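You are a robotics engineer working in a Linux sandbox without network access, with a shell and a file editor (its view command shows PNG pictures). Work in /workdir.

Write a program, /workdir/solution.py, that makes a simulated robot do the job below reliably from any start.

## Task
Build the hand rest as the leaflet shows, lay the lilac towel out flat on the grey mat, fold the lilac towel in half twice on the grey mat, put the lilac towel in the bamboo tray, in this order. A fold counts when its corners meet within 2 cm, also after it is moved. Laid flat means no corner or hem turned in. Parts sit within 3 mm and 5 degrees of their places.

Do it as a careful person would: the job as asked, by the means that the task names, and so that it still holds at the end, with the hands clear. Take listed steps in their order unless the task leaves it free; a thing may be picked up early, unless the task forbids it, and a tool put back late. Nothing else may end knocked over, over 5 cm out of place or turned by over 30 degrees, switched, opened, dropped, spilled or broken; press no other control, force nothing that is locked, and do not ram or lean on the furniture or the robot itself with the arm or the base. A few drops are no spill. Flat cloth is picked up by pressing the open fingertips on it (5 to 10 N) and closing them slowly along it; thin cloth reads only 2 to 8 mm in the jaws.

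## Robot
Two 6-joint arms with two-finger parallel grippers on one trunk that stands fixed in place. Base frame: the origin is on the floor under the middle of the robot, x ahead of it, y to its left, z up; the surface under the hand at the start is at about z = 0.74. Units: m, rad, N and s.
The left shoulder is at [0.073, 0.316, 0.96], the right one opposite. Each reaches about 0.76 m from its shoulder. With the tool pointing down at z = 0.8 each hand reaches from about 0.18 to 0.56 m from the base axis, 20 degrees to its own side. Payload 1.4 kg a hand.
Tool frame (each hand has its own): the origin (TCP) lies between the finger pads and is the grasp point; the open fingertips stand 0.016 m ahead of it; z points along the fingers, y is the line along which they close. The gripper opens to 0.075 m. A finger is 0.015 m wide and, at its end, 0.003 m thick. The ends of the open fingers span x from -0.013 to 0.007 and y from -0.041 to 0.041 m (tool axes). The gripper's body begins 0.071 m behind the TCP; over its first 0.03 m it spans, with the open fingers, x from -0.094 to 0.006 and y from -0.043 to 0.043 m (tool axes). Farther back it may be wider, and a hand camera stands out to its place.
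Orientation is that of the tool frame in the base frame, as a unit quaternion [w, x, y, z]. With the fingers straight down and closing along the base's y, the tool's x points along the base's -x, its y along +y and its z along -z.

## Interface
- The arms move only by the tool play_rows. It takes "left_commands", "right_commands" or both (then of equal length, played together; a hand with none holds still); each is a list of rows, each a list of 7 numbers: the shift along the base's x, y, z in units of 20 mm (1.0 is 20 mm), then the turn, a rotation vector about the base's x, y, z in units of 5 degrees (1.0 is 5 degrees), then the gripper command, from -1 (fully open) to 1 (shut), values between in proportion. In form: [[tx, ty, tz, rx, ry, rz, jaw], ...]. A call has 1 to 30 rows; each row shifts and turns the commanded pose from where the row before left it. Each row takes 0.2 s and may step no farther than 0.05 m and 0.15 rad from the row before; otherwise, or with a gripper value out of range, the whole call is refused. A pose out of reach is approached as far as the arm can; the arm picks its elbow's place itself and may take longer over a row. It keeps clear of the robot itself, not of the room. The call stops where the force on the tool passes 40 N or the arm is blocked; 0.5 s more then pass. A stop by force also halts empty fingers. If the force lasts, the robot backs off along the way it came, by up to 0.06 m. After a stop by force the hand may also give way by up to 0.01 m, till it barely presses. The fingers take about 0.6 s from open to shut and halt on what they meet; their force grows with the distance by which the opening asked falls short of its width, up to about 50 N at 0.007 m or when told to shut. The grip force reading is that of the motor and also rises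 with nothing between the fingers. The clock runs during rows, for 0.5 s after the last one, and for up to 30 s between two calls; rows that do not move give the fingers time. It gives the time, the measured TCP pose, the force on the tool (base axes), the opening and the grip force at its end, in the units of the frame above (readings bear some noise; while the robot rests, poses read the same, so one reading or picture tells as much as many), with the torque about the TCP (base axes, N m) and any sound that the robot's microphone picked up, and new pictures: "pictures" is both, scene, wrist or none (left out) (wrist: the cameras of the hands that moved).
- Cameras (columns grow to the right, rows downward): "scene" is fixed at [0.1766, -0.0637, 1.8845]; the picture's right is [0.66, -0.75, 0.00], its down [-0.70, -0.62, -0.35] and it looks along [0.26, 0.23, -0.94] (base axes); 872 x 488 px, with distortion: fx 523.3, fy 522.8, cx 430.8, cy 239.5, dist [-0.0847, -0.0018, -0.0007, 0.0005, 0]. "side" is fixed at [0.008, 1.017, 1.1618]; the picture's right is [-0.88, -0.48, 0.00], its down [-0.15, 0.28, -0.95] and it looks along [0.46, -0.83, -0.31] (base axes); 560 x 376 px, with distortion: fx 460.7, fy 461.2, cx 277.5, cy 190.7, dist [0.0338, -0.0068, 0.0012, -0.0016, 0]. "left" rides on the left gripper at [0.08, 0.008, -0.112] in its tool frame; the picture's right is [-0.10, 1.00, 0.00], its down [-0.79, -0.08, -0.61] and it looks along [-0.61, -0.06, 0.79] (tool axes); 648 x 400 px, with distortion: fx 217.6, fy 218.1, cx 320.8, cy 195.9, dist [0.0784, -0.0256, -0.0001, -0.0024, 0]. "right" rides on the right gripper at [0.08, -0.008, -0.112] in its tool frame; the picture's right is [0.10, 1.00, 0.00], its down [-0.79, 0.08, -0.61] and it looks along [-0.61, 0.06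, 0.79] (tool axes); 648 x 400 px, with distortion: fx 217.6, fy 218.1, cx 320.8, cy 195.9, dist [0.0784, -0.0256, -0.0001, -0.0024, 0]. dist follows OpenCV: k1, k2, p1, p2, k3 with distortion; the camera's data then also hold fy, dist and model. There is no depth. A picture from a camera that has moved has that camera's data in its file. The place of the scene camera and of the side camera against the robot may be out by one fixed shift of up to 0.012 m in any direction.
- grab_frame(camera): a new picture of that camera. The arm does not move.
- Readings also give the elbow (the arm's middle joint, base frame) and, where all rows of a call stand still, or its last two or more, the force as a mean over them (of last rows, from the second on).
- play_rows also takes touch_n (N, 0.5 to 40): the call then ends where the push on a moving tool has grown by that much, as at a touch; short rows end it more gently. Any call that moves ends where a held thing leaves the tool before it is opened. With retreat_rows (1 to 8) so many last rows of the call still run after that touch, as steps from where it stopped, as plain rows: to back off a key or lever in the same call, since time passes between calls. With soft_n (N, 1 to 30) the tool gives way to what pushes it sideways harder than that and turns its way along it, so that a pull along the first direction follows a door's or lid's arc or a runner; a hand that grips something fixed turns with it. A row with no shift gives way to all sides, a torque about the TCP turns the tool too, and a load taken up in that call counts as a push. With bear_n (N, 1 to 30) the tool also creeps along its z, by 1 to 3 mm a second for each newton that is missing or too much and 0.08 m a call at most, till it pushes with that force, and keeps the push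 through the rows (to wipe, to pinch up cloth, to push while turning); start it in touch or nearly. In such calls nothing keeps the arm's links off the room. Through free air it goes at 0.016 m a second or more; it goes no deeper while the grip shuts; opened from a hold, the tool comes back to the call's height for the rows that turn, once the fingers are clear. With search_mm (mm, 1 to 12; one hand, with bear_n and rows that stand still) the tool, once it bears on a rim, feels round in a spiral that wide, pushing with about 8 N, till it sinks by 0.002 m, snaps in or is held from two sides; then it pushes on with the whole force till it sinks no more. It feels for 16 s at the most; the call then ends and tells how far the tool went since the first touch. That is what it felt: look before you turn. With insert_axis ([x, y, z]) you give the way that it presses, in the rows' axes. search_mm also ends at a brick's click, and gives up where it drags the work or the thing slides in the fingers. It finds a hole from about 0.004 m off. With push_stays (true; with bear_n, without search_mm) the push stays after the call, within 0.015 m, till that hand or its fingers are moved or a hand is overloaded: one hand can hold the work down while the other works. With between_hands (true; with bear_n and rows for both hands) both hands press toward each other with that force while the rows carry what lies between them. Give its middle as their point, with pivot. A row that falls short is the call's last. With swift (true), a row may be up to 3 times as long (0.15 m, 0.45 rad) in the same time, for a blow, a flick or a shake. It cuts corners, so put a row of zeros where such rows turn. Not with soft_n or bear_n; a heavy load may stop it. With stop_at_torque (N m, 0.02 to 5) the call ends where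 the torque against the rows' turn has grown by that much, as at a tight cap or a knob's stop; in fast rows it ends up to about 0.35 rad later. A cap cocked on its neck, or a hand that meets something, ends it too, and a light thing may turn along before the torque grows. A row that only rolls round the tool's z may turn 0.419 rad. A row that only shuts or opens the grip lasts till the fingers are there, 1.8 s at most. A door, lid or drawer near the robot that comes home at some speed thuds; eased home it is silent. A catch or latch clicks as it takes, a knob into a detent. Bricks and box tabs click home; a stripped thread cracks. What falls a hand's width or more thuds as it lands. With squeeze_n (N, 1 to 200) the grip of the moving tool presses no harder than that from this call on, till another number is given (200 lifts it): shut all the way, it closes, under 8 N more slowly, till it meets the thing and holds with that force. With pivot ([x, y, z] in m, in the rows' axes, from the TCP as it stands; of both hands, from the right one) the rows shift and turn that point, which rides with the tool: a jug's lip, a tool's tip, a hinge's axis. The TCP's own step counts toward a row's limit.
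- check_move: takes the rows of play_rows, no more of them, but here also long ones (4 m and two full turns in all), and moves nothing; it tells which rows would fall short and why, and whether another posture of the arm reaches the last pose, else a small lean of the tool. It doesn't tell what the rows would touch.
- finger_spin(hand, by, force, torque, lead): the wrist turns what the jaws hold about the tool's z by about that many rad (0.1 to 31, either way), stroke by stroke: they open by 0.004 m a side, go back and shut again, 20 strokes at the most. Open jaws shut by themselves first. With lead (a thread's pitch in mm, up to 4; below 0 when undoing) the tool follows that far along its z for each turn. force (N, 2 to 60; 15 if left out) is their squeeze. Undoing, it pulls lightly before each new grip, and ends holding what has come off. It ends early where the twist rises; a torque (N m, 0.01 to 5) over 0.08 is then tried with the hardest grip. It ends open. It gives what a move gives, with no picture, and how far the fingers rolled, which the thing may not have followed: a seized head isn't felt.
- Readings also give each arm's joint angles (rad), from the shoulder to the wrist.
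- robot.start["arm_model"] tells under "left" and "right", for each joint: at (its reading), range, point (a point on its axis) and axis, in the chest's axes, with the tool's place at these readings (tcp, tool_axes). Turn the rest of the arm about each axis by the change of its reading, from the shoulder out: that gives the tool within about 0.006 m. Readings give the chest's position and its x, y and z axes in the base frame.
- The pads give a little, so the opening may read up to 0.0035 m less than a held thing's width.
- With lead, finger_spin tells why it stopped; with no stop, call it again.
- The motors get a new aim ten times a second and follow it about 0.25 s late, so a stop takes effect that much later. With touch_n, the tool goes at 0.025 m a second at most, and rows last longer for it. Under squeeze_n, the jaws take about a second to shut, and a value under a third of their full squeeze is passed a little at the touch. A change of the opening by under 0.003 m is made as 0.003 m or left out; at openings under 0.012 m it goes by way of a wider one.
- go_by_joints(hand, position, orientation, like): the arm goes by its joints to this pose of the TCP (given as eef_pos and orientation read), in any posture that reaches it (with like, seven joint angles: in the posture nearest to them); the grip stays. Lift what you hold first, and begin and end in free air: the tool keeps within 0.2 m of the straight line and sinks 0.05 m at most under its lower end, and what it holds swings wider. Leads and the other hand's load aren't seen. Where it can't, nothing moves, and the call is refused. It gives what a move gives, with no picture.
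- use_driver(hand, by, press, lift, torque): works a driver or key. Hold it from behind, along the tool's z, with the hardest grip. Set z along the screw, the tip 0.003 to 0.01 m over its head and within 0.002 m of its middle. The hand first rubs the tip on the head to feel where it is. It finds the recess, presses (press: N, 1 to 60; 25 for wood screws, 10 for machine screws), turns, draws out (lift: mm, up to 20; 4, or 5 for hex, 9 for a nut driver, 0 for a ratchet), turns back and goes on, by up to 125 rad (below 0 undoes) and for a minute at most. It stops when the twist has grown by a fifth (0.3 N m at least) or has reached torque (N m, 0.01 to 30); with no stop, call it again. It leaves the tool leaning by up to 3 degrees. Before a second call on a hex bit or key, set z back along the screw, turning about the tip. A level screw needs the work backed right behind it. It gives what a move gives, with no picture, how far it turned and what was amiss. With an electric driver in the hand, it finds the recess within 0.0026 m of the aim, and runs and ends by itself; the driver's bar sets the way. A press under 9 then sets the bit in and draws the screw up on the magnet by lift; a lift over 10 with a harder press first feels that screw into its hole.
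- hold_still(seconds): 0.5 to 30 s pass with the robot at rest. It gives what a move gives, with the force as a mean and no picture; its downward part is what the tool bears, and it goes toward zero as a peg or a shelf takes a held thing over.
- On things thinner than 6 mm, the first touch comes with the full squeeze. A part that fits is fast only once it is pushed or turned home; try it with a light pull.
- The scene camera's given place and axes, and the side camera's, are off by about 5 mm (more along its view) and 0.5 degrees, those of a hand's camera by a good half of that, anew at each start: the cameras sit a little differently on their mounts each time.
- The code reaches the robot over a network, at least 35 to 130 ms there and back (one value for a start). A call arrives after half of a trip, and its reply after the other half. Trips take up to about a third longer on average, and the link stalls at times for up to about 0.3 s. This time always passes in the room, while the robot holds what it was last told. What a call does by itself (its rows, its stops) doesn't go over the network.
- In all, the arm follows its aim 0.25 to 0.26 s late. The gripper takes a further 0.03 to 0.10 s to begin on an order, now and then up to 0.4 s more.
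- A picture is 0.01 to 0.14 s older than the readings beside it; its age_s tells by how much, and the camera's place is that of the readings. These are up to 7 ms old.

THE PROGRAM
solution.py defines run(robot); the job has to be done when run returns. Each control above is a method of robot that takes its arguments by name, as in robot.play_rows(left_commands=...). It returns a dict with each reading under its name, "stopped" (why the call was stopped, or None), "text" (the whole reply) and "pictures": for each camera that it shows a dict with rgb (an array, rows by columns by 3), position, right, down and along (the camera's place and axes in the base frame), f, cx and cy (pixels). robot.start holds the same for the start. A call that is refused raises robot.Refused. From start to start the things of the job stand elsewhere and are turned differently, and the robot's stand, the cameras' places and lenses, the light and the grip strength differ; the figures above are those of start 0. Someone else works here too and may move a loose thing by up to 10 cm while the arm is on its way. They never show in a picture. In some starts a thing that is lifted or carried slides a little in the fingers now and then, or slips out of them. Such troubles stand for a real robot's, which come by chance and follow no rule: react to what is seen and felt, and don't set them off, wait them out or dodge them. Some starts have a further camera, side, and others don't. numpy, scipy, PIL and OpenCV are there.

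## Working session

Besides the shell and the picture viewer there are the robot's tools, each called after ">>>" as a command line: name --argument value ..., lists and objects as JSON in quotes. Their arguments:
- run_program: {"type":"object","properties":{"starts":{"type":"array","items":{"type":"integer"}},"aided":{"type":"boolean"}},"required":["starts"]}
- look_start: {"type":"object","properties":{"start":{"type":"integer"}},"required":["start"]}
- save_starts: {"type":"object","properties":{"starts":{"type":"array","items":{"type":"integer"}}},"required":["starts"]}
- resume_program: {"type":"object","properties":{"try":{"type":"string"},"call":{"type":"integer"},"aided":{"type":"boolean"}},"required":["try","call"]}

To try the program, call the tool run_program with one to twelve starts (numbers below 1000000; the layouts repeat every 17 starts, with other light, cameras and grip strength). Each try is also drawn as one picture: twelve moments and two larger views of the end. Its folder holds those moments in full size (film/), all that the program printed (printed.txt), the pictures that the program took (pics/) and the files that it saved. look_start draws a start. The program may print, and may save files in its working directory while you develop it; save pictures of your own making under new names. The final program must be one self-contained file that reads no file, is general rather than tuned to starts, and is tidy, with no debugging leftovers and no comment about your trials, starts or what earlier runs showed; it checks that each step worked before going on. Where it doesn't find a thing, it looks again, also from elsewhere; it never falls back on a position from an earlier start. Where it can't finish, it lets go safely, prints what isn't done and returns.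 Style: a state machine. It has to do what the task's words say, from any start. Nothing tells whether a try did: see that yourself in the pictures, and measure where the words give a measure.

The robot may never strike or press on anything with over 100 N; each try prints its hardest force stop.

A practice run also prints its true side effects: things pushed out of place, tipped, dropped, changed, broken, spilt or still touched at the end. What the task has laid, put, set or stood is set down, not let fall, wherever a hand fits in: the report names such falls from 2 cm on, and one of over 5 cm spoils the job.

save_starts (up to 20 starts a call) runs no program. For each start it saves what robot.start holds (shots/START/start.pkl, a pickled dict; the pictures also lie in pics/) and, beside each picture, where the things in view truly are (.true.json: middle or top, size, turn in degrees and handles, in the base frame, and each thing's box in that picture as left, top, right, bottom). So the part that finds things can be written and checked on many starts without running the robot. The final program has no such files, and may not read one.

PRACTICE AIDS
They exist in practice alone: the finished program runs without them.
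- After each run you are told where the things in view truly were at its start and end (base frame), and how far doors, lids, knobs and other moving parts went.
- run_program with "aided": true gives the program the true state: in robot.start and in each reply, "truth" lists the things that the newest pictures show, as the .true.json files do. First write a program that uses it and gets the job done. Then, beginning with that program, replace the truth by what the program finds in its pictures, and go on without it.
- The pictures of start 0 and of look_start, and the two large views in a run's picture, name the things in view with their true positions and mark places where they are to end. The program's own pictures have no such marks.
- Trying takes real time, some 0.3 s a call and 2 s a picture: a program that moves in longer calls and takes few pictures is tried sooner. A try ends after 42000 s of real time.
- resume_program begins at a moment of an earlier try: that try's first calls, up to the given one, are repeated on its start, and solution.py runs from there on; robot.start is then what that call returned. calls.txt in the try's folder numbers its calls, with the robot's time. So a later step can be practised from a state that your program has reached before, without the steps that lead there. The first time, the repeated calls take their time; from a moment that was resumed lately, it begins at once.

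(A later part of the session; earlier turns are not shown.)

```bash
cd /workdir && cat src/65_towel_steps.py src/90_job.py
```

```text
# ---------------------------------------------------------------------------------------------
# Spreading, folding and putting away
# ---------------------------------------------------------------------------------------------

# The towel's outline when flat, folded once and folded twice: depth, width, and how far it may be off.
FLAT, HALF, QUARTER = (0.296, 0.296, 0.014), (0.151, 0.302, 0.022), (0.153, 0.155, 0.024)
PAR = dict(x1=0.005, left=-0.001, right=0.026, z1=0.015, h1=0.085, bow=0.0,
           in2=0.017, x2=-0.005, z2=0.028, h2=0.08, d2=0.028, near2=0.01, s3=0.008, h3=0.045, v3=0.08,
           g1=0.02, g2=0.024, g3=0.019)


def spread_middle(mat):
    """Where on the mat the flat towel is best reached by both hands."""
    return placed([np.clip(0.43 - mat[0], -0.035, -0.015), np.clip(-0.02 - mat[1], -0.022, 0.022), 0.0], mat)


def off_arm(point, hand, place):
    """How far a point is, seen from above, from the arm whose hand is at the place."""
    arm, point = (place - SHOULDER[hand.side])[:2], (point - SHOULDER[hand.side])[:2]
    return norm(point - np.clip(point @ arm / (arm @ arm), 0, 1) * arm)


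def best_hem(rig, towel, boxes, freshness):
    """The two corners, one for each hand, that most likely have one hem between them: score, corners and length."""
    pairs, best = [], (0.0, None, 0.0)
    for first, second in itertools.permutations(towel.tips(), 2):
        right, left = sorted((first, second), key=lambda corner: corner.tip[1])
        length, across = towel.between(first, second), left.tip - right.tip
        room = min(off_arm(left.tip, rig.right, right.tip), off_arm(right.tip, rig.left, left.tip))
        if 0.24 < length < 0.36 and room > 0.2 and across[1] > 0.3 * norm(across):
            score = first.score * second.score * freshness(first, second) / (1 + ((length - 0.28) / 0.04) ** 2)
            pairs.append((score, {rig.left: left, rig.right: right}, length))
    for score, corners, length in sorted(pairs, key=lambda pair: -pair[0]):
        pinches = score > best[0] and plan_corners(corners, boxes)
        if pinches:
            score /= 1 + sum(pinch.cost for pinch in pinches.values()) / 2
            best = max(best, (score, corners, length), key=lambda pair: pair[0])
    return best


def hang_and_lay(rig, corners, length, boxes, middle):
    """Lifts the towel by two corners till it hangs free, and lays it down toward the robot round the middle."""
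    pinches = take_corners(rig, corners, boxes)
    left, right = rig.left.fingertips, rig.right.fingertips
    start = np.r_[(left + right) / 2 + 0.04 * UP, heading(left - right), norm(left - right)]
    span, near = np.clip(length + 0.015, 0.27, TOWEL) - 0.028, middle[0] - TOWEL / 2 + 0.014
    top = np.array([near + TOWEL + 0.05, middle[1], MAT_Z + TOWEL + 0.025, np.pi / 2, span])
    low = np.array([near + 0.03, middle[1], MAT_Z + 0.03, np.pi / 2, span])
    rise = np.linspace(start, top, 8)
    rise[:, 2] = start[2] + (top[2] - start[2]) * np.sin(np.linspace(0, np.pi / 2, 8))
    way = np.vstack([rise, np.linspace(top, low, 9)[1:], low - [0.03, 0, 0.025, 0, 0]])
    up, down, outward = {}, {}, {}
    for hand, pinch in pinches.items():
        sign = SIGN[hand.side]
        points = np.array([step[:3] + sign * step[4] / 2 * bearing(step[3]) for step in way])
        outward[hand] = unit(sign * Y - X)
        last = hem_yaw(pinch, sign * unit(right - left), -sign * Y, -outward[hand])
        hanging = last + sign * np.pi / 4
        yaws = np.r_[np.linspace(pinch.yaw, hanging, 8), np.linspace(hanging, last, 9)]
        yaws = sign * np.minimum(sign * yaws, max(0.7, sign * pinch.yaw))
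        up[hand], down[hand] = upright(hand, points[:8], yaws[:8]), upright(hand, points[8:], yaws[8:])
    carry(rig, up, speed=0.18)
    rig.note("hang")
    carry(rig, down)
    rig.note("laid")
    let_go(rig, outward, 0.014)


def runway(hand, mat, boxes):
    """The two ends of the stretch, from before the tray across the mat, along which a hand pulls the towel open."""
    start = placed([-0.09, -0.48, 0.0], mat)
    direction = unit(placed([0.02, 0.0, 0.0], mat) - start)
    within = [point for point in start + np.arange(0, 0.69, 0.015)[:, None] * direction
              if hand.least_tilt(point, tool_axes(azimuth(hand.side, point))) < 0.75]
    clear = [point for point in within if clearance(point[None] + 0.02 * UP, boxes) > 0.07]
    if len(clear) < 2:
        raise Trouble("there is no room to pull the towel open")
    return clear[0], clear[-1]


def best_lead(hand, towel, goal, boxes, freshness):
    """The corner by which the hand best pulls the towel to the goal; None if it reaches none."""
    choices = []
    for corner in towel.tips():
        pinch = plan_pinch(hand, corner, boxes)
        leading = 0.6 + 0.4 * unit(corner.tip - towel.middle) @ unit(goal - towel.middle)
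        if pinch:
            choices.append((corner.score * freshness(corner) * leading / (1 + pinch.cost), corner))
    return max(choices, key=lambda choice: choice[0], default=(0.0, None))[1]


def take_top_layer(rig, towel, near, boxes):
    """Pinches up a ridge of the uppermost cloth with both fingers, about there and rather with the right hand."""
    pinches = []
    for point, hand in itertools.product(towel.points[::12], rig.hands.values()):
        spot = point + 0.045 * unit(towel.middle - point)
        across = bearing(azimuth(hand.side, spot) + np.pi / 2)
        pinch = plan_pinch(hand, Corner(spot - 0.02 * across, across, np.pi, 0.0, 0), boxes, 0.02, 0.0, 0.0)
        if pinch:
            cost = pinch.cost + 10 * norm(point - near) + 5 * (hand is rig.left)
            pinches.append(pinch._replace(cost=cost, point=pinch.point + 0.025 * UP, inward=0 * X, width=0.04))
    if not pinches:
        raise Trouble("the towel is out of reach")
    pinch = min(pinches, key=lambda pinch: pinch.cost)
    stand_over(rig, {pinch.hand: (pinch.point, pinch.yaw)})
    pinch_up(rig, [pinch])
    if not pinch.hand.holds:
        raise Trouble("the towel could not be pinched")
    return pinch._replace(inward=unit(at_height(towel.middle - pinch.point, 0.0)))


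def pull_open(rig, pinch, start, goal):
    """Pulls the pinched cloth across the table to the goal, so that the rest trails behind it and opens.

    Where the goal is too near for that, the towel is first lifted till it hangs, and taken to the start."""
    hand = pinch.hand
    here, steps = hand.fingertips, np.linspace(0, 1, 9)[:, None]
    if norm(goal - here) < 0.25 or (here - start) @ unit(goal - start) > 0.3 or here[0] > goal[0]:
        top = start + 0.38 * UP
        carry(rig, {hand: upright(hand, np.vstack([np.linspace(here, at_height(here, top[2] - 0.1), 4)[1:], top]), pinch.yaw)})
        here = start + 0.3 * unit(goal - start)
        points = np.vstack([np.linspace(top, here + 0.06 * UP, 5)[1:-1], np.linspace(here + 0.06 * UP, goal + 0.03 * UP, 5)])
    else:
        points = here + steps * (goal - here) + (0.03 + 0.04 * np.sin(np.pi * steps)) * UP
    points = np.vstack([points, goal + 0.006 * UP])
    swing = wrap(heading(here - goal) - heading(pinch.inward))
    way = upright(hand, points, pinch.yaw + swing * np.minimum(1, np.linspace(0, 2, len(points))))
    carry(rig, {hand: way})
    rig.note("dragged")
    let_go(rig, {hand: turn((tool_yaw(way[1][-1]) - pinch.yaw) * UP) @ -pinch.inward}, 0.014)


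def fold_once(rig, towel, boxes):
    """Folds the far hem onto the near one, with a hand at each corner."""
    near_right, far_right, far_left, near_left = towel.frame_corners()
    targets = {rig.left: near_left, rig.right: near_right}
    stand_over(rig, {hand: (corner.tip + 0.03 * X, SIGN[hand.side] * 0.6) for hand, corner in targets.items()})
    targets = {hand: close_look(hand, corner) for hand, corner in targets.items()}
    across = unit(targets[rig.left].tip - targets[rig.right].tip)
    ways, outward = {}, {}
    for hand, pinch in take_corners(rig, {rig.left: far_left, rig.right: far_right}, boxes).items():
        hem = -SIGN[hand.side] * across
        inward = unit(hem + np.cross(across, UP))
        end = at_height(targets[hand].tip + PAR["x1"] * np.cross(across, UP) + PAR[hand.side] * across, MAT_Z + PAR["z1"])
        yaw = next((yaw for yaw in np.linspace(hem_yaw(pinch, hem, hem, inward), pinch.yaw, 12)
                    if abs(hand.least_tilt(end, tool_axes(yaw))) < 0.35), pinch.yaw)
        points = arch(hand.fingertips - 0.01 * UP, end, PAR["h1"])
        points += PAR["bow"] * np.array([0.3, 0.8, 1.0, 1.0, 0.8, 0.5, 0.2, 0.0])[:, None] * hem
        ways[hand] = upright(hand, points, np.linspace(pinch.yaw, yaw, len(points)))
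        outward[hand] = -inward
    carry(rig, ways, speed=0.12)
    rig.note("folded")
    let_go(rig, outward)


def edge_between(first, second):
    """The middle of the edge from one corner anticlockwise to the next."""
    return Corner((first.tip + second.tip) / 2, np.cross(UP, unit(second.tip - first.tip)), np.pi, 1.0, 0)


def look_at_edge(hand, edge, z):
    """The middle of the folded towel's short edge as the hand's own camera sees it."""
    stand_over(hand.rig, {hand: (edge.tip, 0.0)}, 0.14)
    outline = Outline.find(hand.look(), Chart.around(edge.tip, 0.13, 0.001), z)
    seen = outline and outline.edge_near(edge, TOWEL / 2)
    if not seen:
        raise Trouble("an edge of the towel is not where it was")
    LOG("edge", hand.side, seen.tip, seen.tip - edge.tip, seen.inward)
    return seen


def fold_again(rig, towel, boxes):
    """Folds the right edge of the doubled towel onto its left edge, with one hand at the middle of that edge."""
    near_right, far_right, far_left, near_left = towel.frame_corners()
    edge, target = edge_between(near_right, far_right), edge_between(far_left, near_left)

    def plan(hand, edge, deeper=0.0):
        edge = edge._replace(tip=edge.tip + PAR["near2"] * np.cross(UP, edge.inward))
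        return plan_pinch(hand, edge, boxes + [robot_stand()], PAR["d2"] + deeper, 0.005 + deeper / 3, 0.0,
                          lambda pinch: 2 * abs(wrap(pinch.yaw)))

    def cost(hand):
        pinch = plan(hand, edge)
        return pinch.cost + 1.5 * abs(hand.least_tilt(target.tip + 0.03 * (target.inward + UP), tool_axes(0.0))) if pinch else np.inf

    hand = min(rig.hands.values(), key=cost)
    target = look_at_edge(hand, target, 0.749)
    for deeper in (0.0, 0.005, 0.01):
        pinch = plan(hand, look_at_edge(hand, edge, 0.749), deeper)
        if pinch is None:
            raise Trouble("the doubled towel's edge is out of reach")
        pinch_up(rig, [pinch], 0.0036)
        if hand.holds:
            break
    else:
        raise Trouble("both layers of the doubled towel could not be pinched")
    end = target.tip + PAR["in2"] * target.inward + (PAR["x2"] - PAR["near2"]) * np.cross(UP, target.inward)
    points = arch(hand.fingertips - 0.01 * UP, at_height(end, MAT_Z + PAR["z2"]), PAR["h2"])
    spin = wrap(heading(-target.inward) - heading(pinch.inward))
    carry(rig, {hand: (points, [tool_axes(pinch.yaw + spin * share, pinch.tilt * (1 - share))
                                for share in np.linspace(0, 1, len(points))])}, speed=0.12)
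    rig.note("folded")
    let_go(rig, {hand: -target.inward})


def take_closed_corner(hand, towel, boxes):
    """Pinches the corner of the folded towel where both folds meet, which holds every layer."""
    corner = towel.frame_corners()[1]._replace(score=0.0)
    for depth, least in ((0.028, 0.0036), (0.034, 0.0036), (0.040, 0.002)):
        pinch = plan_pinch(hand, corner, boxes, depth, PAR["s3"], 0.15)
        if pinch:
            stand_over(hand.rig, {hand: (pinch.point, pinch.yaw)})
            pinch = plan_pinch(hand, close_look(hand, corner, 0.756), boxes, depth, PAR["s3"], 0.15)
        if pinch:
            pinch_up(hand.rig, [pinch], least)
        if hand.holds:
            return pinch
    raise Trouble("the folded towel's closed corner could not be pinched")


def way_into(tray):
    """Points along the tray's diagonal, from before its near left corner over the rim to its far right one."""
    diagonal, h = Solid.level(at_height(tray.middle, MAT_Z), tray.yaw - np.pi / 4), PAR["h3"]
    return diagonal.points(np.array([[-0.21, -0.015, 0.035], [-0.17, -0.012, h], [-0.1, -0.005, h + 0.01],
                                     [-0.05, 0.0, h + 0.01], [0.0, 0.0, h], [0.045, 0.0, 0.04], [0.08, 0.0, 0.03]]))


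def put_in_tray(rig, towel, tray, mat, boxes):
    """Draws the folded towel by its closed corner, so that the layers trail evenly, over the rim into the tray."""
    hand = rig.right
    pinch = take_closed_corner(hand, towel, boxes)
    points = way_into(tray)
    points = np.vstack([np.linspace(hand.fingertips + 0.01 * UP, points[0], 4)[:-1], points])
    carry(rig, {hand: upright(hand, points[:6], pinch.yaw)}, speed=PAR["v3"])
    rig.note("rim")
    carry(rig, {hand: upright(hand, points[6:], pinch.yaw)}, speed=PAR["v3"])
    rig.note("down")
    let_go(rig, {hand: 0 * X})
# ---------------------------------------------------------------------------------------------
# The job
# ---------------------------------------------------------------------------------------------

class Job:
    """The state machine: each state is a method that does one step and gives the next state.

    After every step, and after every trouble, a survey finds out from a new picture how things stand."""

    MOST_TRIES = {"find_the_mat": 4, "calibrate_arms": 3, "survey_parts": 32, "survey_towel": 40, "spread_towel": 10, "put_away": 4}
    GOALS = ("build the hand rest", "lay the towel out flat", "fold the towel once", "fold the towel again",
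             "put the towel in the tray")

    def __init__(self, robot):
        self.robot, self.rig = robot, Rig(robot)
        self.tries, self.done = collections.Counter(), 0
        self.mat = self.bench = self.plan = self.tray = None
        self.view = self.towel = self.flat = self.overhang = None
        self.uncalibrated, self.cushion_pressed = list(self.rig.hands.values()), False
        self.folds, self.pulled, self.tried_places = 0, False, []

    def run(self):
        state = self.find_the_mat
        while state:
            name = state.__name__
            self.tries[name] += 1
            if self.tries[name] > self.MOST_TRIES.get(name, 12):
                break
            try:
                state = self.step(state)
            except (Trouble, self.robot.Refused) as trouble:
                print("%s: %s" % (name.replace("_", " "), trouble))
                state = self.recover
        if state:
            self.let_go_safely()
            print("Not done: " + ", ".join(self.GOALS[self.done:]))

    def step(self, state):
        return state()

    def let_go_safely(self):
        with contextlib.suppress(Trouble, self.robot.Refused):
            if self.done:
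                put_cloth_down(self.rig, spread_middle(self.mat))
            self.rig.park()

    def recover(self):
        self.tries["recover"] = 0
        self.let_go_safely()
        if self.uncalibrated:
            return self.calibrate_arms if self.mat is not None else self.find_the_mat
        return self.survey_towel if self.done else self.survey_parts

    # Getting ready

    def find_the_mat(self):
        self.rig.park()
        view = self.rig.grab("scene")
        found = find_mat(view)
        if found is None:
            raise Trouble("the mat does not show")
        self.mat, self.rig.scene_change = found
        self.rig.greys["scene"] = mat_colour([view.nudged(self.rig.scene_change)], self.mat)
        return self.calibrate_arms

    def calibrate_arms(self):
        self.uncalibrated = [hand for hand in self.uncalibrated if not calibrate(hand, self.mat)]
        if self.uncalibrated and self.tries["calibrate_arms"] < self.MOST_TRIES["calibrate_arms"]:
            return self.calibrate_arms
        self.uncalibrated = []
        return self.survey_parts

    # The hand rest

    def survey_parts(self):
        hand = self.rig.left
        self.rig.park()
        self.bench = bench = Bench(self.rig.scene(), self.mat, self.bench)
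        if bench.topped and self.cushion_pressed:
            self.done = 1
            return self.survey_towel
        self.cushion_pressed = False
        if bench.foot is None or bench.cushion is None or not (bench.posts or all(bench.filled)):
            raise Trouble("not all parts of the hand rest show")
        if bench.topped:
            return self.move_cushion_aside
        if not any(bench.filled) and self.tries["move_cushion_aside"] + self.tries["place_foot"] < 5:
            if cushion_is_in_the_way(hand, bench):
                return self.move_cushion_aside
            self.plan = plan_foot(hand, bench)
            if self.plan:
                return self.place_foot
        if all(bench.filled):
            return self.fit_cushion
        return self.fit_post if stands(self.next_post) else self.stand_post

    @property
    def next_post(self):
        """The loose post nearest to the foot, but rather one that has not been tried where it is."""
        return min(self.bench.posts, key=lambda post: norm(post.middle - self.bench.foot.middle)
                   + sum(norm(post.middle - place) < 0.015 for place in self.tried_places) // 2)

    def move_cushion_aside(self):
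        shelve_cushion(self.rig.left, self.bench)
        return self.survey_parts

    def place_foot(self):
        move_foot(self.rig.left, self.plan)
        return self.survey_parts

    def stand_post(self):
        post = self.next_post
        self.tried_places.append(post.middle)
        stand_post_up(self.rig.left, self.bench, post)
        return self.survey_parts

    def fit_post(self):
        post = self.next_post
        self.tried_places.append(post.middle)
        fit_one_post(self.rig.left, self.bench, post)
        return self.survey_parts

    def fit_cushion(self):
        fit_the_cushion(self.rig.left, self.bench)
        self.cushion_pressed, self.tried_places = True, []
        return self.survey_parts

    # The towel

    @property
    def boxes(self):
        return self.bench.obstacles() + rim_of(self.tray) + [drop_before(self.mat)]

    def survey_towel(self):
        self.rig.park()
        self.view = view = self.rig.scene()
        self.tray = find_tray(view, self.mat) or self.tray
        self.towel = towel = Outline.find(view, Chart(self.mat[:2] + [-0.32, -0.65], self.mat[:2] + [0.42, 0.35], 0.002))
        if towel is None or self.tray is None:
            raise Trouble("the towel or the tray does not show")
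        if self.folds == 2 and norm((towel.middle - self.tray.middle)[:2]) < 0.05:
            return self.check_tray
        on_mat = towel.beyond(Solid.level(self.mat[:3], self.mat[3]), MAT_SIZE) < (0.008 if self.folds else 0.0)
        for folds, shape, state in ((2, QUARTER, self.check_second_fold), (1, HALF, self.check_first_fold),
                                    (0, FLAT, self.first_fold)):
            if folds <= self.folds and on_mat and towel.is_rectangle(*shape):
                self.folds, self.done = folds, 2 + folds
                return state
        was_folded, self.folds, self.done = self.folds and towel.area < 0.6 * TOWEL ** 2, 0, 1
        return self.unfold_towel if was_folded else self.spread_towel

    def freshness(self, *corners):
        """Less for corners at places where the towel was tried before and has stayed."""
        return 0.3 ** sum(norm(corner.tip - place) < 0.012 for corner in corners for place in self.tried_places)

    def spread_towel(self):
        """Hangs the towel by a hem where one shows; else pulls it open and hangs it by any two places in turn."""
        score, corners, length = best_hem(self.rig, self.towel, self.boxes, self.freshness)
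        LOG("pair", score, length, *[c.tip for c in (corners or {}).values()])
        if corners is None or score < (0.001 if self.pulled else 0.04) or self.towel.area < 0.4 * TOWEL ** 2 and not self.pulled:
            return self.pull_towel
        self.tried_places += [corner.tip for corner in corners.values()]
        self.pulled = False
        hang_and_lay(self.rig, corners, length, self.boxes, spread_middle(self.mat))
        return self.survey_towel

    def pull_towel(self):
        hand = self.rig.right
        start, goal = runway(hand, self.mat, self.boxes)
        corner = best_lead(hand, self.towel, goal, self.boxes, self.freshness)
        if corner is None:
            return self.unfold_towel
        LOG("drag", hand.side, corner.tip, corner.score, goal)
        self.tried_places.append(corner.tip)
        pull_open(self.rig, take_corners(self.rig, {hand: corner}, self.boxes)[hand], start, goal)
        self.pulled = True
        return self.survey_towel

    def unfold_towel(self):
        pinch = take_top_layer(self.rig, self.towel, self.towel.outermost(unit(X - Y)).tip, self.boxes)
        LOG("ridge", pinch.hand.side, pinch.point)
        pull_open(self.rig, pinch, *runway(pinch.hand, self.mat, self.boxes))
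        self.pulled = True
        return self.survey_towel

    def first_fold(self):
        self.folds, self.flat, self.overhang = 1, self.towel, None
        fold_once(self.rig, self.towel, self.boxes)
        return self.survey_towel

    def check_first_fold(self):
        self.overhang = self.overhang or self.towel.overhang(self.flat)
        LOG("overhang", np.array(self.overhang))
        return self.second_fold if max(self.overhang) < PAR["g1"] else self.fold_anew

    def second_fold(self):
        self.folds = 2
        fold_again(self.rig, self.towel, self.boxes)
        return self.survey_towel

    def check_second_fold(self):
        gap = corner_gap(self.view, self.towel.middle, MAT_Z, self.overhang[0])
        LOG("gap", gap)
        return self.put_away if gap < PAR["g2"] else self.fold_anew

    def fold_anew(self):
        self.folds, self.done, self.tried_places = 0, 1, []
        return self.unfold_towel

    def put_away(self):
        put_in_tray(self.rig, self.towel, self.tray, self.mat, self.boxes)
        return self.survey_towel

    def check_tray(self):
        gap = corner_gap(self.view, self.towel.middle, TRAY_Z, self.overhang[0])
        inside = self.towel.beyond(self.tray, TRAY) < 0.0
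        LOG("gap", gap, self.towel.beyond(self.tray, TRAY))
        return None if inside and self.towel.is_rectangle(*QUARTER) and gap < PAR["g3"] else self.fold_anew


def run(robot):
    Job(robot).run()
```

```bash
cd /workdir && cat src/00_head.py src/30_rig.py src/50_towel_sight.py
```

```text
"""Builds the hand rest, spreads the towel on the mat, folds it twice and lays it in the tray."""

import collections
import contextlib
import functools
import itertools

import cv2
import numpy as np
from scipy import ndimage
from scipy.spatial.transform import Rotation

# Sizes of the things (m).
TABLE_Z = 0.740
MAT_Z = 0.741
MAT_SIZE = (0.400, 0.380)
TOWEL = 0.292
CLOTH_Z = 0.745
FOOT = np.array([0.190, 0.070, 0.018])
HOLES = np.array([[-0.07, 0.0, 0.009], [0.0, 0.0, 0.009], [0.07, 0.0, 0.009]])
HOLE_RADIUS, HOLE_DEPTH = 0.0115, 0.0105
POST = np.array([0.022, 0.022, 0.065])
POST_RADIUS, POST_LENGTH, POST_BEVEL = 0.0102, 0.065, 0.0003
CUSHION, SOCKET_DEPTH = np.array([0.204, 0.056, 0.040]), 0.011
PAD, PAD_ROUNDING = np.array([0.2035, 0.057, 0.022]), 0.0098
REST_HEIGHT = FOOT[2] - HOLE_DEPTH + POST_LENGTH - SOCKET_DEPTH + CUSHION[2]
TRAY, TRAY_WALL, TRAY_Z = np.array([0.210, 0.210, 0.024]), 0.005, 0.745

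# The robot (m, rad).
SIDES = ("left", "right")
SIGN = {"left": 1.0, "right": -1.0}
SHOULDER = {side: np.array([0.06, 0.3 * SIGN[side], 0.96]) for side in SIDES}
SHOULDER_OFFSET, UPPER_ARM, FOREARM, FOREARM_BEND, WRIST = 0.02, 0.264, 0.2523, 0.2402, 0.0741
WRIST_TO_TCP = np.array([0.0442, 0.0, 0.1662])
JOINT_LOW = np.array([-2.5, -1.53, 0.04, -1.535, -1.53, -2.055])
JOINT_HIGH = np.array([2.5, 2.05, 3.05, 1.535, 1.53, 2.055])
STAND = np.array([0.174, 0.46, 0.87])
PARK = np.array([0.13, 0.58, 0.98])
TRAVEL_Z = 0.90
OPEN = 0.075
TIP = 0.016
X, Y, UP = np.eye(3)
BOX_CORNERS = np.array(list(itertools.product((-0.5, 0.5), repeat=3)))


class Trouble(Exception):
    """A step did not work out."""
# ---------------------------------------------------------------------------------------------
# The arms
# ---------------------------------------------------------------------------------------------

# Edges of the open left gripper as its camera sees them (tool frame, mm), clockwise in the picture.
GRIPPER_EDGES = 1e-3 * np.array([
    [-35.0, -61.9, -62.1, 6.4, -62.4, -61.8], [6.4, -60.1, -51.0, 6.2, -45.5, -15.3],
    [6.0, -44.3, -10.6, 5.9, -40.8, 9.2], [-10.5, -37.6, 9.4, -58.4, -37.5, -60.5],
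    [-1.8, -17.8, -70.3, -1.8, -0.5, -70.3], [6.1, 7.3, -64.0, 6.1, 24.1, -63.9],
    [-42.8, 37.6, -37.8, -10.7, 37.5, 13.2], [5.8, 40.7, 7.7, 5.7, 44.2, -11.2],
    [5.8, 45.7, -15.8, 5.6, 58.8, -46.7], [6.3, 61.9, -68.9, -24.8, 62.4, -68.6]]).reshape(-1, 2, 3)
# Corners of a finger from its pad outward, and of the gripper's body (tool frame).
FINGER = 1e-3 * np.array([[6, 0, 16], [-10, 0, 16], [6, 3, 16], [-10, 3, 16], [6, 24, -51], [6, 25, -69],
                          [6, 0, -69], [-70, 0, -69], [-70, 25, -69]])
GRIPPER_BODY = 1e-3 * np.array(list(itertools.product((7, -94), (-45, 45), (-63, -105, -160))))
# The box round the gripper that the robot keeps clear of its own stand.
GRIPPER_HULL = 1e-3 * np.array(list(itertools.product((7, -70), (-63, 63), (16, -70))))

# How far an arm may be from its readings: joint zeros, base shift, base tilt, two link lengths, sag.
ARM_SPREAD = np.r_[np.radians([0.8, 1.5, 1.5, 2.5, 1.5, 2.5]), 0.015, 0.015, 0.004, np.radians([0.8, 1.0]),
                   0.0025, 0.0025, np.radians([0.02, 0.04, 0.15, 0.2])]
SAG = np.radians([0.0, 0.03, 0.04, 0.5, 0.7, 0.0])
MOUNT_SPREAD = np.array([0.003, 0.003, 0.006, 0.005, 0.005, 0.005])


@functools.cache
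def hand_shape(opening):
    """Points on the outside of the fingers, the gripper's body and the camera (tool frame)."""
    fingers = [[x, side * (opening / 2 + out * (0.003 + 0.022 * up)), TIP - 0.085 * up]
               for up in np.linspace(0, 1, 7) for x in np.linspace(-0.011 - 0.058 * up, 0.007, 2 + round(4 * up))
               for side in (-1, 1) for out in (0, 1)]
    rail = itertools.product(np.linspace(-0.094, 0.006, 6), np.linspace(-0.065, 0.065, 7), [-0.071])
    body = itertools.product((-0.094, -0.044, 0.006), np.linspace(-0.05, 0.05, 5), (-0.1, -0.13, -0.16))
    camera = itertools.product((0.065, 0.098), (-0.02, 0.02), (-0.1, -0.125))
    return np.vstack([fingers, list(rail), list(body), list(camera)])


def tip_pose(point, axes):
    """The tool pose that has the fingertips at the point."""
    return Solid(point - TIP * axes[:, 2], axes)


def read_pose(reply, side):
    w, x, y, z = reply[side + "_orientation"]
    return np.array(reply[side + "_eef_pos"], float), Rotation.from_quat([x, y, z, w]).as_matrix()


class Posture:
    """A tool pose as the motors read it; tells where things on the hand truly are."""

    def __init__(self, side, position, axes):
        self.side = side
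        self.q = inverse(side, position, axes)[0]
        self.load = gravity_torques(side, self.q)
        self.read = forward(side, self.q)

    def truly(self, errors, position, axes):
        q = self.q + errors[:6] + self.load * (SAG + np.r_[0.0, errors[13:17], 0.0])
        points, _, tool = arm_frames(self.side, q)
        tcp = points[5] + tool @ WRIST_TO_TCP + errors[11:13] @ unit(np.diff(points[1:4], axis=0))
        tilt = turn([errors[9], errors[10], 0.0])
        tcp = SHOULDER[self.side] + errors[6:9] + tilt @ (tcp - SHOULDER[self.side])
        change = tilt @ tool @ self.read[1].T
        return tcp + change @ (position - self.read[0]), change @ axes


class Hand:
    """One arm: its calibration and its latest readings, as true poses."""

    def __init__(self, rig, side):
        self.rig, self.side = rig, side
        self.errors = np.zeros(len(ARM_SPREAD))
        self.mount = np.zeros(6)
        self.opening = OPEN

    def true_pose(self, position, axes):
        return Posture(self.side, position, axes).truly(self.errors, position, axes)

    def read_for(self, position, axes):
        """The reading at which the tool truly has this pose."""
        guess = position, axes
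        for _ in range(3):
            there = self.true_pose(*guess)
            guess = guess[0] + position - there[0], axes @ there[1].T @ guess[1]
        return guess

    @property
    def pose(self):
        return Solid(*self.true_pose(*read_pose(self.rig.reply, self.side)))

    @property
    def position(self):
        return self.pose[0]

    @property
    def axes(self):
        return self.pose[1]

    @property
    def fingertips(self):
        position, axes = self.pose
        return position + TIP * axes[:, 2]

    @property
    def width(self):
        return float(self.rig.reply[self.side + "_width"])

    @property
    def holds(self):
        return self.opening == 0.0 and self.width > 0.0001

    def reaches(self, position, axes, margin=0.1, room=0.0):
        """Whether the arm gets to this pose within its joints' ranges and clear of the robot's own stand."""
        position = position - self.errors[6:9]
        q, span = inverse(self.side, position, axes)
        q -= self.errors[:6]
        if span > 0.502 or np.any(q < JOINT_LOW + margin) or np.any(q > JOINT_HIGH - margin):
            return False
        hull, points = position + GRIPPER_HULL @ axes.T, position + hand_shape(0.05) @ axes.T
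        in_stand = np.all(np.c_[hull[:, 0], np.abs(hull[:, 1]), hull[:, 2]] < STAND + room, axis=1)
        return not in_stand.any() and np.linalg.norm((points - SHOULDER[self.side])[:, :2], axis=1).min() > 0.08

    def leant(self, tips, axes, tilt):
        """The tool pose with the fingertips at a point, leant outward from these axes."""
        return tip_pose(tips, turn(-tilt * bearing(azimuth(self.side, tips) + np.pi / 2)) @ axes)

    def least_tilt(self, tips, axes):
        """How far the fingers must point outward (or inward, below zero) from these axes to reach the point."""
        return next((tilt for tilt in sorted(np.arange(-0.45, 1.3, 0.025), key=abs)
                     if self.reaches(*self.leant(tips, axes, tilt), room=0.014)), np.inf)

    def route(self, points, orientations):
        """Poses with the fingertips at the points, each leant outward as far as it and its neighbours need."""
        tilts = np.array([self.least_tilt(*step) for step in zip(points, orientations)])
        if np.inf in tilts:
            raise Trouble("the way is out of the %s hand's reach" % self.side)
        tilts = np.where(tilts < -0.01, tilts, ndimage.maximum_filter1d(tilts, 3))
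        return [self.leant(*step) for step in zip(points, orientations, tilts)]

    def corrected(self, view, reply):
        """A picture of this hand's camera with its true pose, and with the gripper blanked out."""
        position, axes = read_pose(reply, self.side)
        view = view.nudged(self.mount)
        hidden = np.zeros(view.hidden.shape, np.uint8)
        finger = FINGER + reply[self.side + "_width"] / 2 * Y
        for part in (finger, finger * [1, -1, 1], GRIPPER_BODY):
            pixels = np.clip(view.pixels(position + part @ axes.T), -2000, 2000)
            cv2.fillConvexPoly(hidden, cv2.convexHull(pixels.round().astype(np.int32)), 1)
        view = view.standing(*Posture(self.side, position, axes).truly(self.errors, view.position, view.axes))
        view.hidden = grown(hidden, 3)
        return view

    def look(self):
        return self.corrected(self.rig.grab(self.side), self.rig.reply)

    def move(self, position, axes=None, **options):
        """Goes there in a straight line."""
        return self.rig.follow({self.side: [(position, self.axes if axes is None else axes)]}, **options)

    def settle(self, position, axes, within=0.0008):
        """Goes there and takes up what the soft joints leave over."""
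        for _ in range(4):
            stopped = self.move(position, axes, speed=0.12, rest=1)
            if stopped or norm(self.position - position) < within:
                return stopped
        return None

    def over(self, position, axes):
        """The way up from a pose to where the hand clears everything, drawn in as far as the arm's reach asks."""
        way = [(position, axes)]
        for z in np.linspace(position[2], TRAVEL_Z, 4)[1:] if position[2] < TRAVEL_Z - 0.01 else []:
            position = at_height(position, z)
            while not self.reaches(position, axes, 0.05) and norm((position - SHOULDER[self.side])[:2]) > 0.36:
                position = position - 0.005 * bearing(azimuth(self.side, position))
            way.append((position, axes))
        return way

    def way_to(self, position, axes):
        """Up, across and down to the pose."""
        up, down = self.over(*self.pose), self.over(position, axes)[::-1]
        return up[1:] + self.swing(*down[0], up[-1]) + down[1:]

    def travel(self, position, axes):
        if self.rig.follow({self.side: self.way_to(position, axes)}):
            raise Trouble("the %s hand was stopped on its way" % self.side)

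    def swing(self, position, axes, start=None):
        """The way there that turns each joint evenly."""
        start, end = inverse(self.side, *(start or self.pose))[0], inverse(self.side, position, axes)[0]
        count = 1 + int(np.abs(end - start).max() / 0.25)
        return [forward(self.side, start + (end - start) * k / count) for k in range(1, count)] + [(position, axes)]

    def grip(self, opening, rows=1, **options):
        """Takes the jaws to this opening over so many rows."""
        steps = np.linspace(max(self.opening, self.width) if opening < self.opening else self.width, opening, rows + 1)
        self.opening = opening
        return self.rig.play({self.side: [row_for(0 * X, 0 * X, w) for w in steps[1:]]}, **options)


def row_for(shift, spin, opening):
    """One row of play_rows from a shift (m), a rotation vector (rad) and the jaws' opening (m)."""
    return np.r_[shift / 0.02, spin / np.radians(5), np.clip(1 - 2 * opening / OPEN, -1, 1)].tolist()


class Rig:
    """The robot, moved and seen through its calibration."""

    def __init__(self, robot):
        self.robot, self.reply = robot, robot.start
        self.hands = {side: Hand(self, side) for side in SIDES}
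        self.left, self.right = self.hands["left"], self.hands["right"]
        self.scene_change = np.zeros(6)
        self.greys = {}

    def grab(self, camera):
        view = View.of(self.robot.grab_frame(camera=camera)["pictures"][camera])
        view.grey = self.greys.get(camera)
        return view

    def scene(self):
        return self.grab("scene").nudged(self.scene_change)

    def play(self, rows, **options):
        """Plays rows for one hand or both; gives the reason if that stopped early."""
        count = len(next(iter(rows.values())))
        size = int(np.ceil(count / np.ceil(count / 30)))
        for first in range(0, count, size):
            part = {side + "_commands": some[first:first + size] for side, some in rows.items()}
            self.reply = self.robot.play_rows(**part, **options)
            if self.reply["stopped"]:
                return self.reply["stopped"]
            if "out of reach" in self.reply["text"]:
                return "out of reach"
        return None

    def follow(self, routes, speed=0.22, rest=0, **options):
        """Moves the hands together through their lists of poses, then rests for some rows."""
        legs = max(len(route) for route in routes.values())
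        now = {side: read_pose(self.reply, side) for side in routes}
        rows = {side: [] for side in routes}
        for leg in range(legs):
            steps = {}
            for side, route in routes.items():
                goal = self.hands[side].read_for(*route[min(leg, len(route) - 1)])
                steps[side] = goal[0] - now[side][0], turn_between(now[side][1], goal[1])
                now[side] = goal
            count = 1 + int(max(max(norm(shift) / (0.2 * speed), norm(spin) / 0.14) for shift, spin in steps.values()))
            for side, (shift, spin) in steps.items():
                rows[side] += [row_for(shift / count, spin / count, self.hands[side].opening)] * count
        for side in routes:
            rows[side] += [row_for(0 * X, 0 * X, self.hands[side].opening)] * rest
        return self.play(rows, **options)

    def park(self, *hands):
        """Swings the hands up and out to their sides, clear of the table and of the scene camera's view."""
        for _ in range(3):
            places = {hand: (PARK * [1, SIGN[hand.side], 1], tool_axes(1.3 * SIGN[hand.side]))
                      for hand in hands or self.hands.values()}
            routes = {hand.side: hand.way_to(*place) for hand, place in places.items()
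                      if norm(hand.position - place[0]) > 0.04}
            if not routes or not self.follow(routes):
                return
# ---------------------------------------------------------------------------------------------
# Seeing the towel and the tray
# ---------------------------------------------------------------------------------------------

Corner = collections.namedtuple("Corner", "tip inward angle score place")


class Outline:
    """The towel's outline on the table, run through anticlockwise in even steps."""

    STEP = 0.002

    def __init__(self, chart, mask, unknown, z):
        contour = max(cv2.findContours(mask.astype(np.uint8), cv2.RETR_EXTERNAL, cv2.CHAIN_APPROX_NONE)[0], key=len)
        cells = contour[::-1 if cv2.contourArea(contour, True) < 0 else 1, 0]
        points = ndimage.gaussian_filter1d(chart.place(cells), 1.5, axis=0, mode="wrap")
        run = np.r_[0.0, np.cumsum(np.linalg.norm(np.diff(points, axis=0), axis=1))]
        even = np.arange(0, run[-1], self.STEP)
        self.points = np.stack([np.interp(even, run, points[:, 0]), np.interp(even, run, points[:, 1]),
                                np.full(len(even), z)], 1)
        self.seen = np.interp(even, run, grown(unknown, 3)[cells[:, 1], cells[:, 0]]) == 0
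        self.area = cv2.contourArea(self.points[:, :2].astype(np.float32))
        self.middle = at_height(chart.points[mask].mean(0), z)

    @classmethod
    def find(cls, view, chart, z=CLOTH_Z):
        """The largest lilac patch in this part of the picture, or None."""
        tint = tints(view)
        drawn, shown = chart.drawn(view, z, np.dstack([tint[..., :2].min(2), tint[..., 0] - tint[..., 1], tint[..., 2]]))
        lilac, reddish, bright = np.moveaxis(drawn, 2, 0)
        likely = shown & (lilac > 0.1) & (reddish < 0.25) & (bright > -0.5)
        core = largest(grown(likely, -0.004 / chart.cell))
        if core.sum() * chart.cell ** 2 < 6e-4:
            return None
        mask = shown & (lilac > 0.55 * np.median(lilac[core])) & (reddish < 0.3)
        mask &= bright > np.median(bright[core]) - 1.0
        mask = grown(grown(ndimage.binary_fill_holes(mask), -1), 1)
        labels = ndimage.label(mask)[0]
        unknown = ~shown
        unknown[[0, -1]] = unknown[:, [0, -1]] = True
        return cls(chart, labels == np.bincount(labels[core]).argmax(), unknown, z)

    def corner_at(self, index, span):
        """How the outline would be read as two straight hems that meet here."""
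        lines, crooked = [], 0.0
        for sign in (1, -1):
            some = (index + sign * np.arange(3, round(span / self.STEP))) % len(self.points)
            some = some[np.cumprod(self.seen[some]) > 0]
            if len(some) < 7:
                return None
            middle = self.points[some].mean(0)
            _, spread, axes = np.linalg.svd(self.points[some] - middle, full_matrices=False)
            lines.append((middle, axes[0] * np.sign(axes[0] @ (middle - self.points[index]))))
            crooked += spread[1] / np.sqrt(len(some))
        (ahead, onward), (behind, backward) = lines
        angle = np.arctan2(np.cross(onward, backward)[2], onward @ backward)
        if not 0.5 < angle < 2.4:
            return None
        tip = crossing(ahead, onward, behind, backward)
        blunt = np.linalg.norm(self.points - tip, axis=1).min()
        misfit = ((angle - np.pi / 2) / 0.4) ** 2 + (blunt / 0.008) ** 2 + (crooked / 0.002) ** 2
        inward = unit(onward + backward)
        return Corner(tip + inward * max(0.0, blunt - 0.003), inward, angle, 1 / (1 + misfit), index)

    def corners(self, span=0.04):
        """The pointed places of the outline in their order, each scored as a corner of the cloth."""
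        ahead, behind = (unit(np.roll(self.points, shift, 0) - self.points) for shift in (-7, 7))
        bend = np.pi - np.arctan2(np.cross(ahead, behind)[:, 2], (ahead * behind).sum(1)) % (2 * np.pi)
        peaks = np.flatnonzero((bend == ndimage.maximum_filter1d(bend, 21, mode="wrap")) & (bend > 0.55) & self.seen)
        return [corner for corner in (self.corner_at(index, span) for index in peaks) if corner]

    def outermost(self, inward, near=None):
        """The place of the outline that stands out farthest against this direction, as a blunt corner."""
        away = 0.0 if near is None else np.linalg.norm(self.points - near, axis=1) > 0.03
        index = np.argmin(self.points @ inward + away)
        return Corner(self.points[index], inward, np.pi, 0.08, index)

    def tips(self):
        """The corners, and the blunt places that stand out between them."""
        tips = self.corners()
        for blunt in (self.outermost(bearing(angle)) for angle in np.arange(0, 2 * np.pi, np.pi / 8)):
            if all(norm(blunt.tip - other.tip) > 0.04 for other in tips):
                ahead, behind = self.points[(blunt.place + np.array([15, -15])) % len(self.points)]
                tips.append(blunt._replace(inward=np.cross(UP, unit(ahead - behind))))
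        return tips

    def between(self, first, second):
        """The length of the outline from one corner on to another."""
        return (second.place - first.place) % len(self.points) * self.STEP

    def frame(self):
        """The four-sided figure that fits the outline: near right, far right, far left and near left corner."""
        box = cv2.boxPoints(cv2.minAreaRect(self.points[:, :2].astype(np.float32)))
        box = np.array(sorted((at_height(point, self.middle[2]) for point in box),
                              key=lambda point: heading(point - at_height(box.mean(0), 0))))
        sides = []
        for start, end in zip(box, np.roll(box, -1, 0)):
            local = Solid.level((start + end) / 2, heading(end - start))
            along, inward, _ = local.own(self.points).T
            near = (np.abs(along) < 0.4 * norm(end - start)) & (inward < 0.03)
            slope, offset = np.polyfit(along[near], inward[near], 1) if near.sum() > 15 else (0.0, 0.0)
            sides.append((local.points(offset * Y), local.axes @ unit([1.0, slope, 0.0])))
        return np.array([crossing(*sides[k - 1], *sides[k]) for k in range(4)])

    def is_rectangle(self, depth, width, within):
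        """Whether the towel lies as a rectangle of this size, squarely before the robot."""
        frame = self.frame()
        sides = np.linalg.norm(frame - np.roll(frame, -1, 0), axis=1)
        strays = [abs(cv2.pointPolygonTest(frame[:, :2].astype(np.float32), point[:2].tolist(), True))
                  for point in self.points]
        LOG("rectangle", sides, np.max(strays), heading(frame[1] - frame[0]))
        return (np.all(np.abs(sides - [depth, width] * 2) < within) and max(strays) < within
                and abs(heading(frame[1] + frame[2] - frame[0] - frame[3])) < 0.25)

    def frame_corners(self):
        frame = self.frame()
        return [Corner(point, unit(unit(before - point) + unit(after - point)), np.pi / 2, 1.0, 0)
                for before, point, after in zip(np.roll(frame, 1, 0), frame, np.roll(frame, -1, 0))]

    def edge_near(self, edge, length):
        """The middle of the straight edge of this length that lies about there; None if there is none."""
        local = Solid.level(edge.tip, heading(edge.inward))
        inward, along, _ = local.own(self.points[self.seen]).T
        side = (np.abs(along) < 0.35 * length) & (np.abs(inward) < 0.025)
        if side.sum() < 20:
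            return None
        slope, offset = np.polyfit(along[side], inward[side], 1)
        ends = [along[(np.abs(inward - offset - 0.028) < 0.016) & (np.abs(along - end) < 0.03)]
                for end in (length / 2, -length / 2)]
        if min(map(len, ends)) < 5:
            return None
        middle = np.mean([np.median(end) for end in ends])
        return edge._replace(tip=local.points([offset + slope * middle, middle, 0.0]),
                             inward=local.axes @ unit([1.0, -slope, 0.0]))

    def overhang(self, flat):
        """How far the doubled towel stands out over the near hem of the flat one, at its left and at its right."""
        near_right, _, _, near_left = flat.frame()
        ahead, across, _ = Solid.level(near_right, heading(near_left - near_right) - np.pi / 2).own(self.points).T
        return [-ahead[np.abs(across - at) < 0.012].min(initial=TOWEL) for at in (TOWEL - 0.03, 0.025)]

    def beyond(self, solid, size):
        """How far the outline stands out over a level rectangle."""
        return float((np.abs(solid.own(self.points)[:, :2]) - np.array(size[:2]) / 2).max())


def top_edge(view, corner, along, inward):
    """The top layer's edge near a corner, as the innermost line where the cloth gets brighter: point and direction."""
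    runs, depths, slopes = np.arange(0.004, 0.056, 0.002), np.arange(-0.012, 0.04, 0.001), np.linspace(-0.3, 0.3, 21)
    points = corner + runs[:, None] * along + (depths[:, None, None] + slopes[:, None] * runs)[..., None] * inward
    blue = np.log(blur(view.image[..., 2], 0.5) + 5)
    inside, outside = (sample(blue, view.pixels(points + side * inward)) for side in (0.0015, -0.0015))
    scores = np.clip(inside - outside, -0.08, 0.16).mean(2)
    best = scores.max(1)
    peaks = np.flatnonzero((best == ndimage.maximum_filter1d(best, 5)) & (best > 0.04))
    peak = peaks[-1] if len(peaks) else best.argmax()
    return corner + depths[peak] * inward, unit(along + slopes[scores[peak].argmax()] * inward)


def corner_gap(view, middle, level, overhang):
    """How far apart the corners of the twice folded towel lie, at its near left.

    The top layer is the brightest, and lower ones show where they stand out. The bottom one is hidden as far as the
    first fold's overhang and the top layer, which is of one piece with it, have taken up its length."""
    outline = Outline.find(view, Chart.around(middle, 0.14, 0.001), level + 0.011)
    near_right, _, far_left, near_left = outline.frame()
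    ahead, right = unit(far_left - near_left), unit(near_right - near_left)
    top = at_height(near_left + 0.01 * (ahead + right), level + 0.023)
    for _ in range(3):
        top = crossing(*top_edge(view, top, ahead, right), *top_edge(view, top, right, ahead))
    own = (outline.points - top) @ np.array([ahead, right]).T
    near = own[own.max(1) < 0.025]
    lower = [near[np.argmin(near @ bearing(angle)[:2])] for angle in (0.25, np.pi / 4, 1.3)]
    width = own[np.abs(own[:, 0] - 0.025) < 0.012, 1].max()
    bottom = [lower[0][0] + max(0.0, overhang - 0.005), 1.6 * (width - 0.1405)]
    corners = np.vstack([[0.0, 0.0], lower, bottom])
    LOG("corners", top, corners)
    return np.linalg.norm(corners - corners[:, None], axis=2).max()


def find_tray(view, mat):
    """The bamboo tray, which is redder than the table round it; None if it doesn't show."""
    chart = Chart(mat[:2] + [-0.22, -0.65], mat[:2] + [0.42, 0.0], 0.003)
    red, blue, _ = np.moveaxis(chart.drawn(view, TABLE_Z + TRAY[2] - 0.004, tints(view))[0], 2, 0)
    wood, on_mat = blue < -0.2, chart.under(flat_outline(MAT_SIZE, mat, 0.02)[0])
    if not wood.any():
        return None
    redder = np.where(wood, ramp(red - np.median(red[wood]), 0.015, 0.085), 0.25 * ~on_mat)
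    score, middle, yaw = chart.best_rectangle(redder, TRAY - 0.004, 0.018, np.radians(np.arange(-44, 46, 2)))
    LOG("tray", score, middle, yaw)
    return Solid.level(at_height(middle, TABLE_Z + TRAY[2] / 2), yaw) if score > 0.35 else None


def drop_before(mat):
    """The space before the mat, where the table ends, as a box."""
    return Solid.level(placed([-MAT_SIZE[0] / 2 - 0.124, 0.0, -0.05], mat), mat[3]), np.array([0.2, 2.0, 0.1])


def robot_stand():
    """The robot's own stand, as a box."""
    return Solid.level(STAND[2] / 2 * UP), STAND * [2, 2, 1]


def rim_of(tray):
    """The tray's four walls as boxes."""
    walls = [tray.spun(k * np.pi / 2) for k in range(4)]
    return [(Solid(wall.points((TRAY[0] - TRAY_WALL) / 2 * X), wall.axes), np.r_[TRAY_WALL, TRAY[1:]]) for wall in walls]
```

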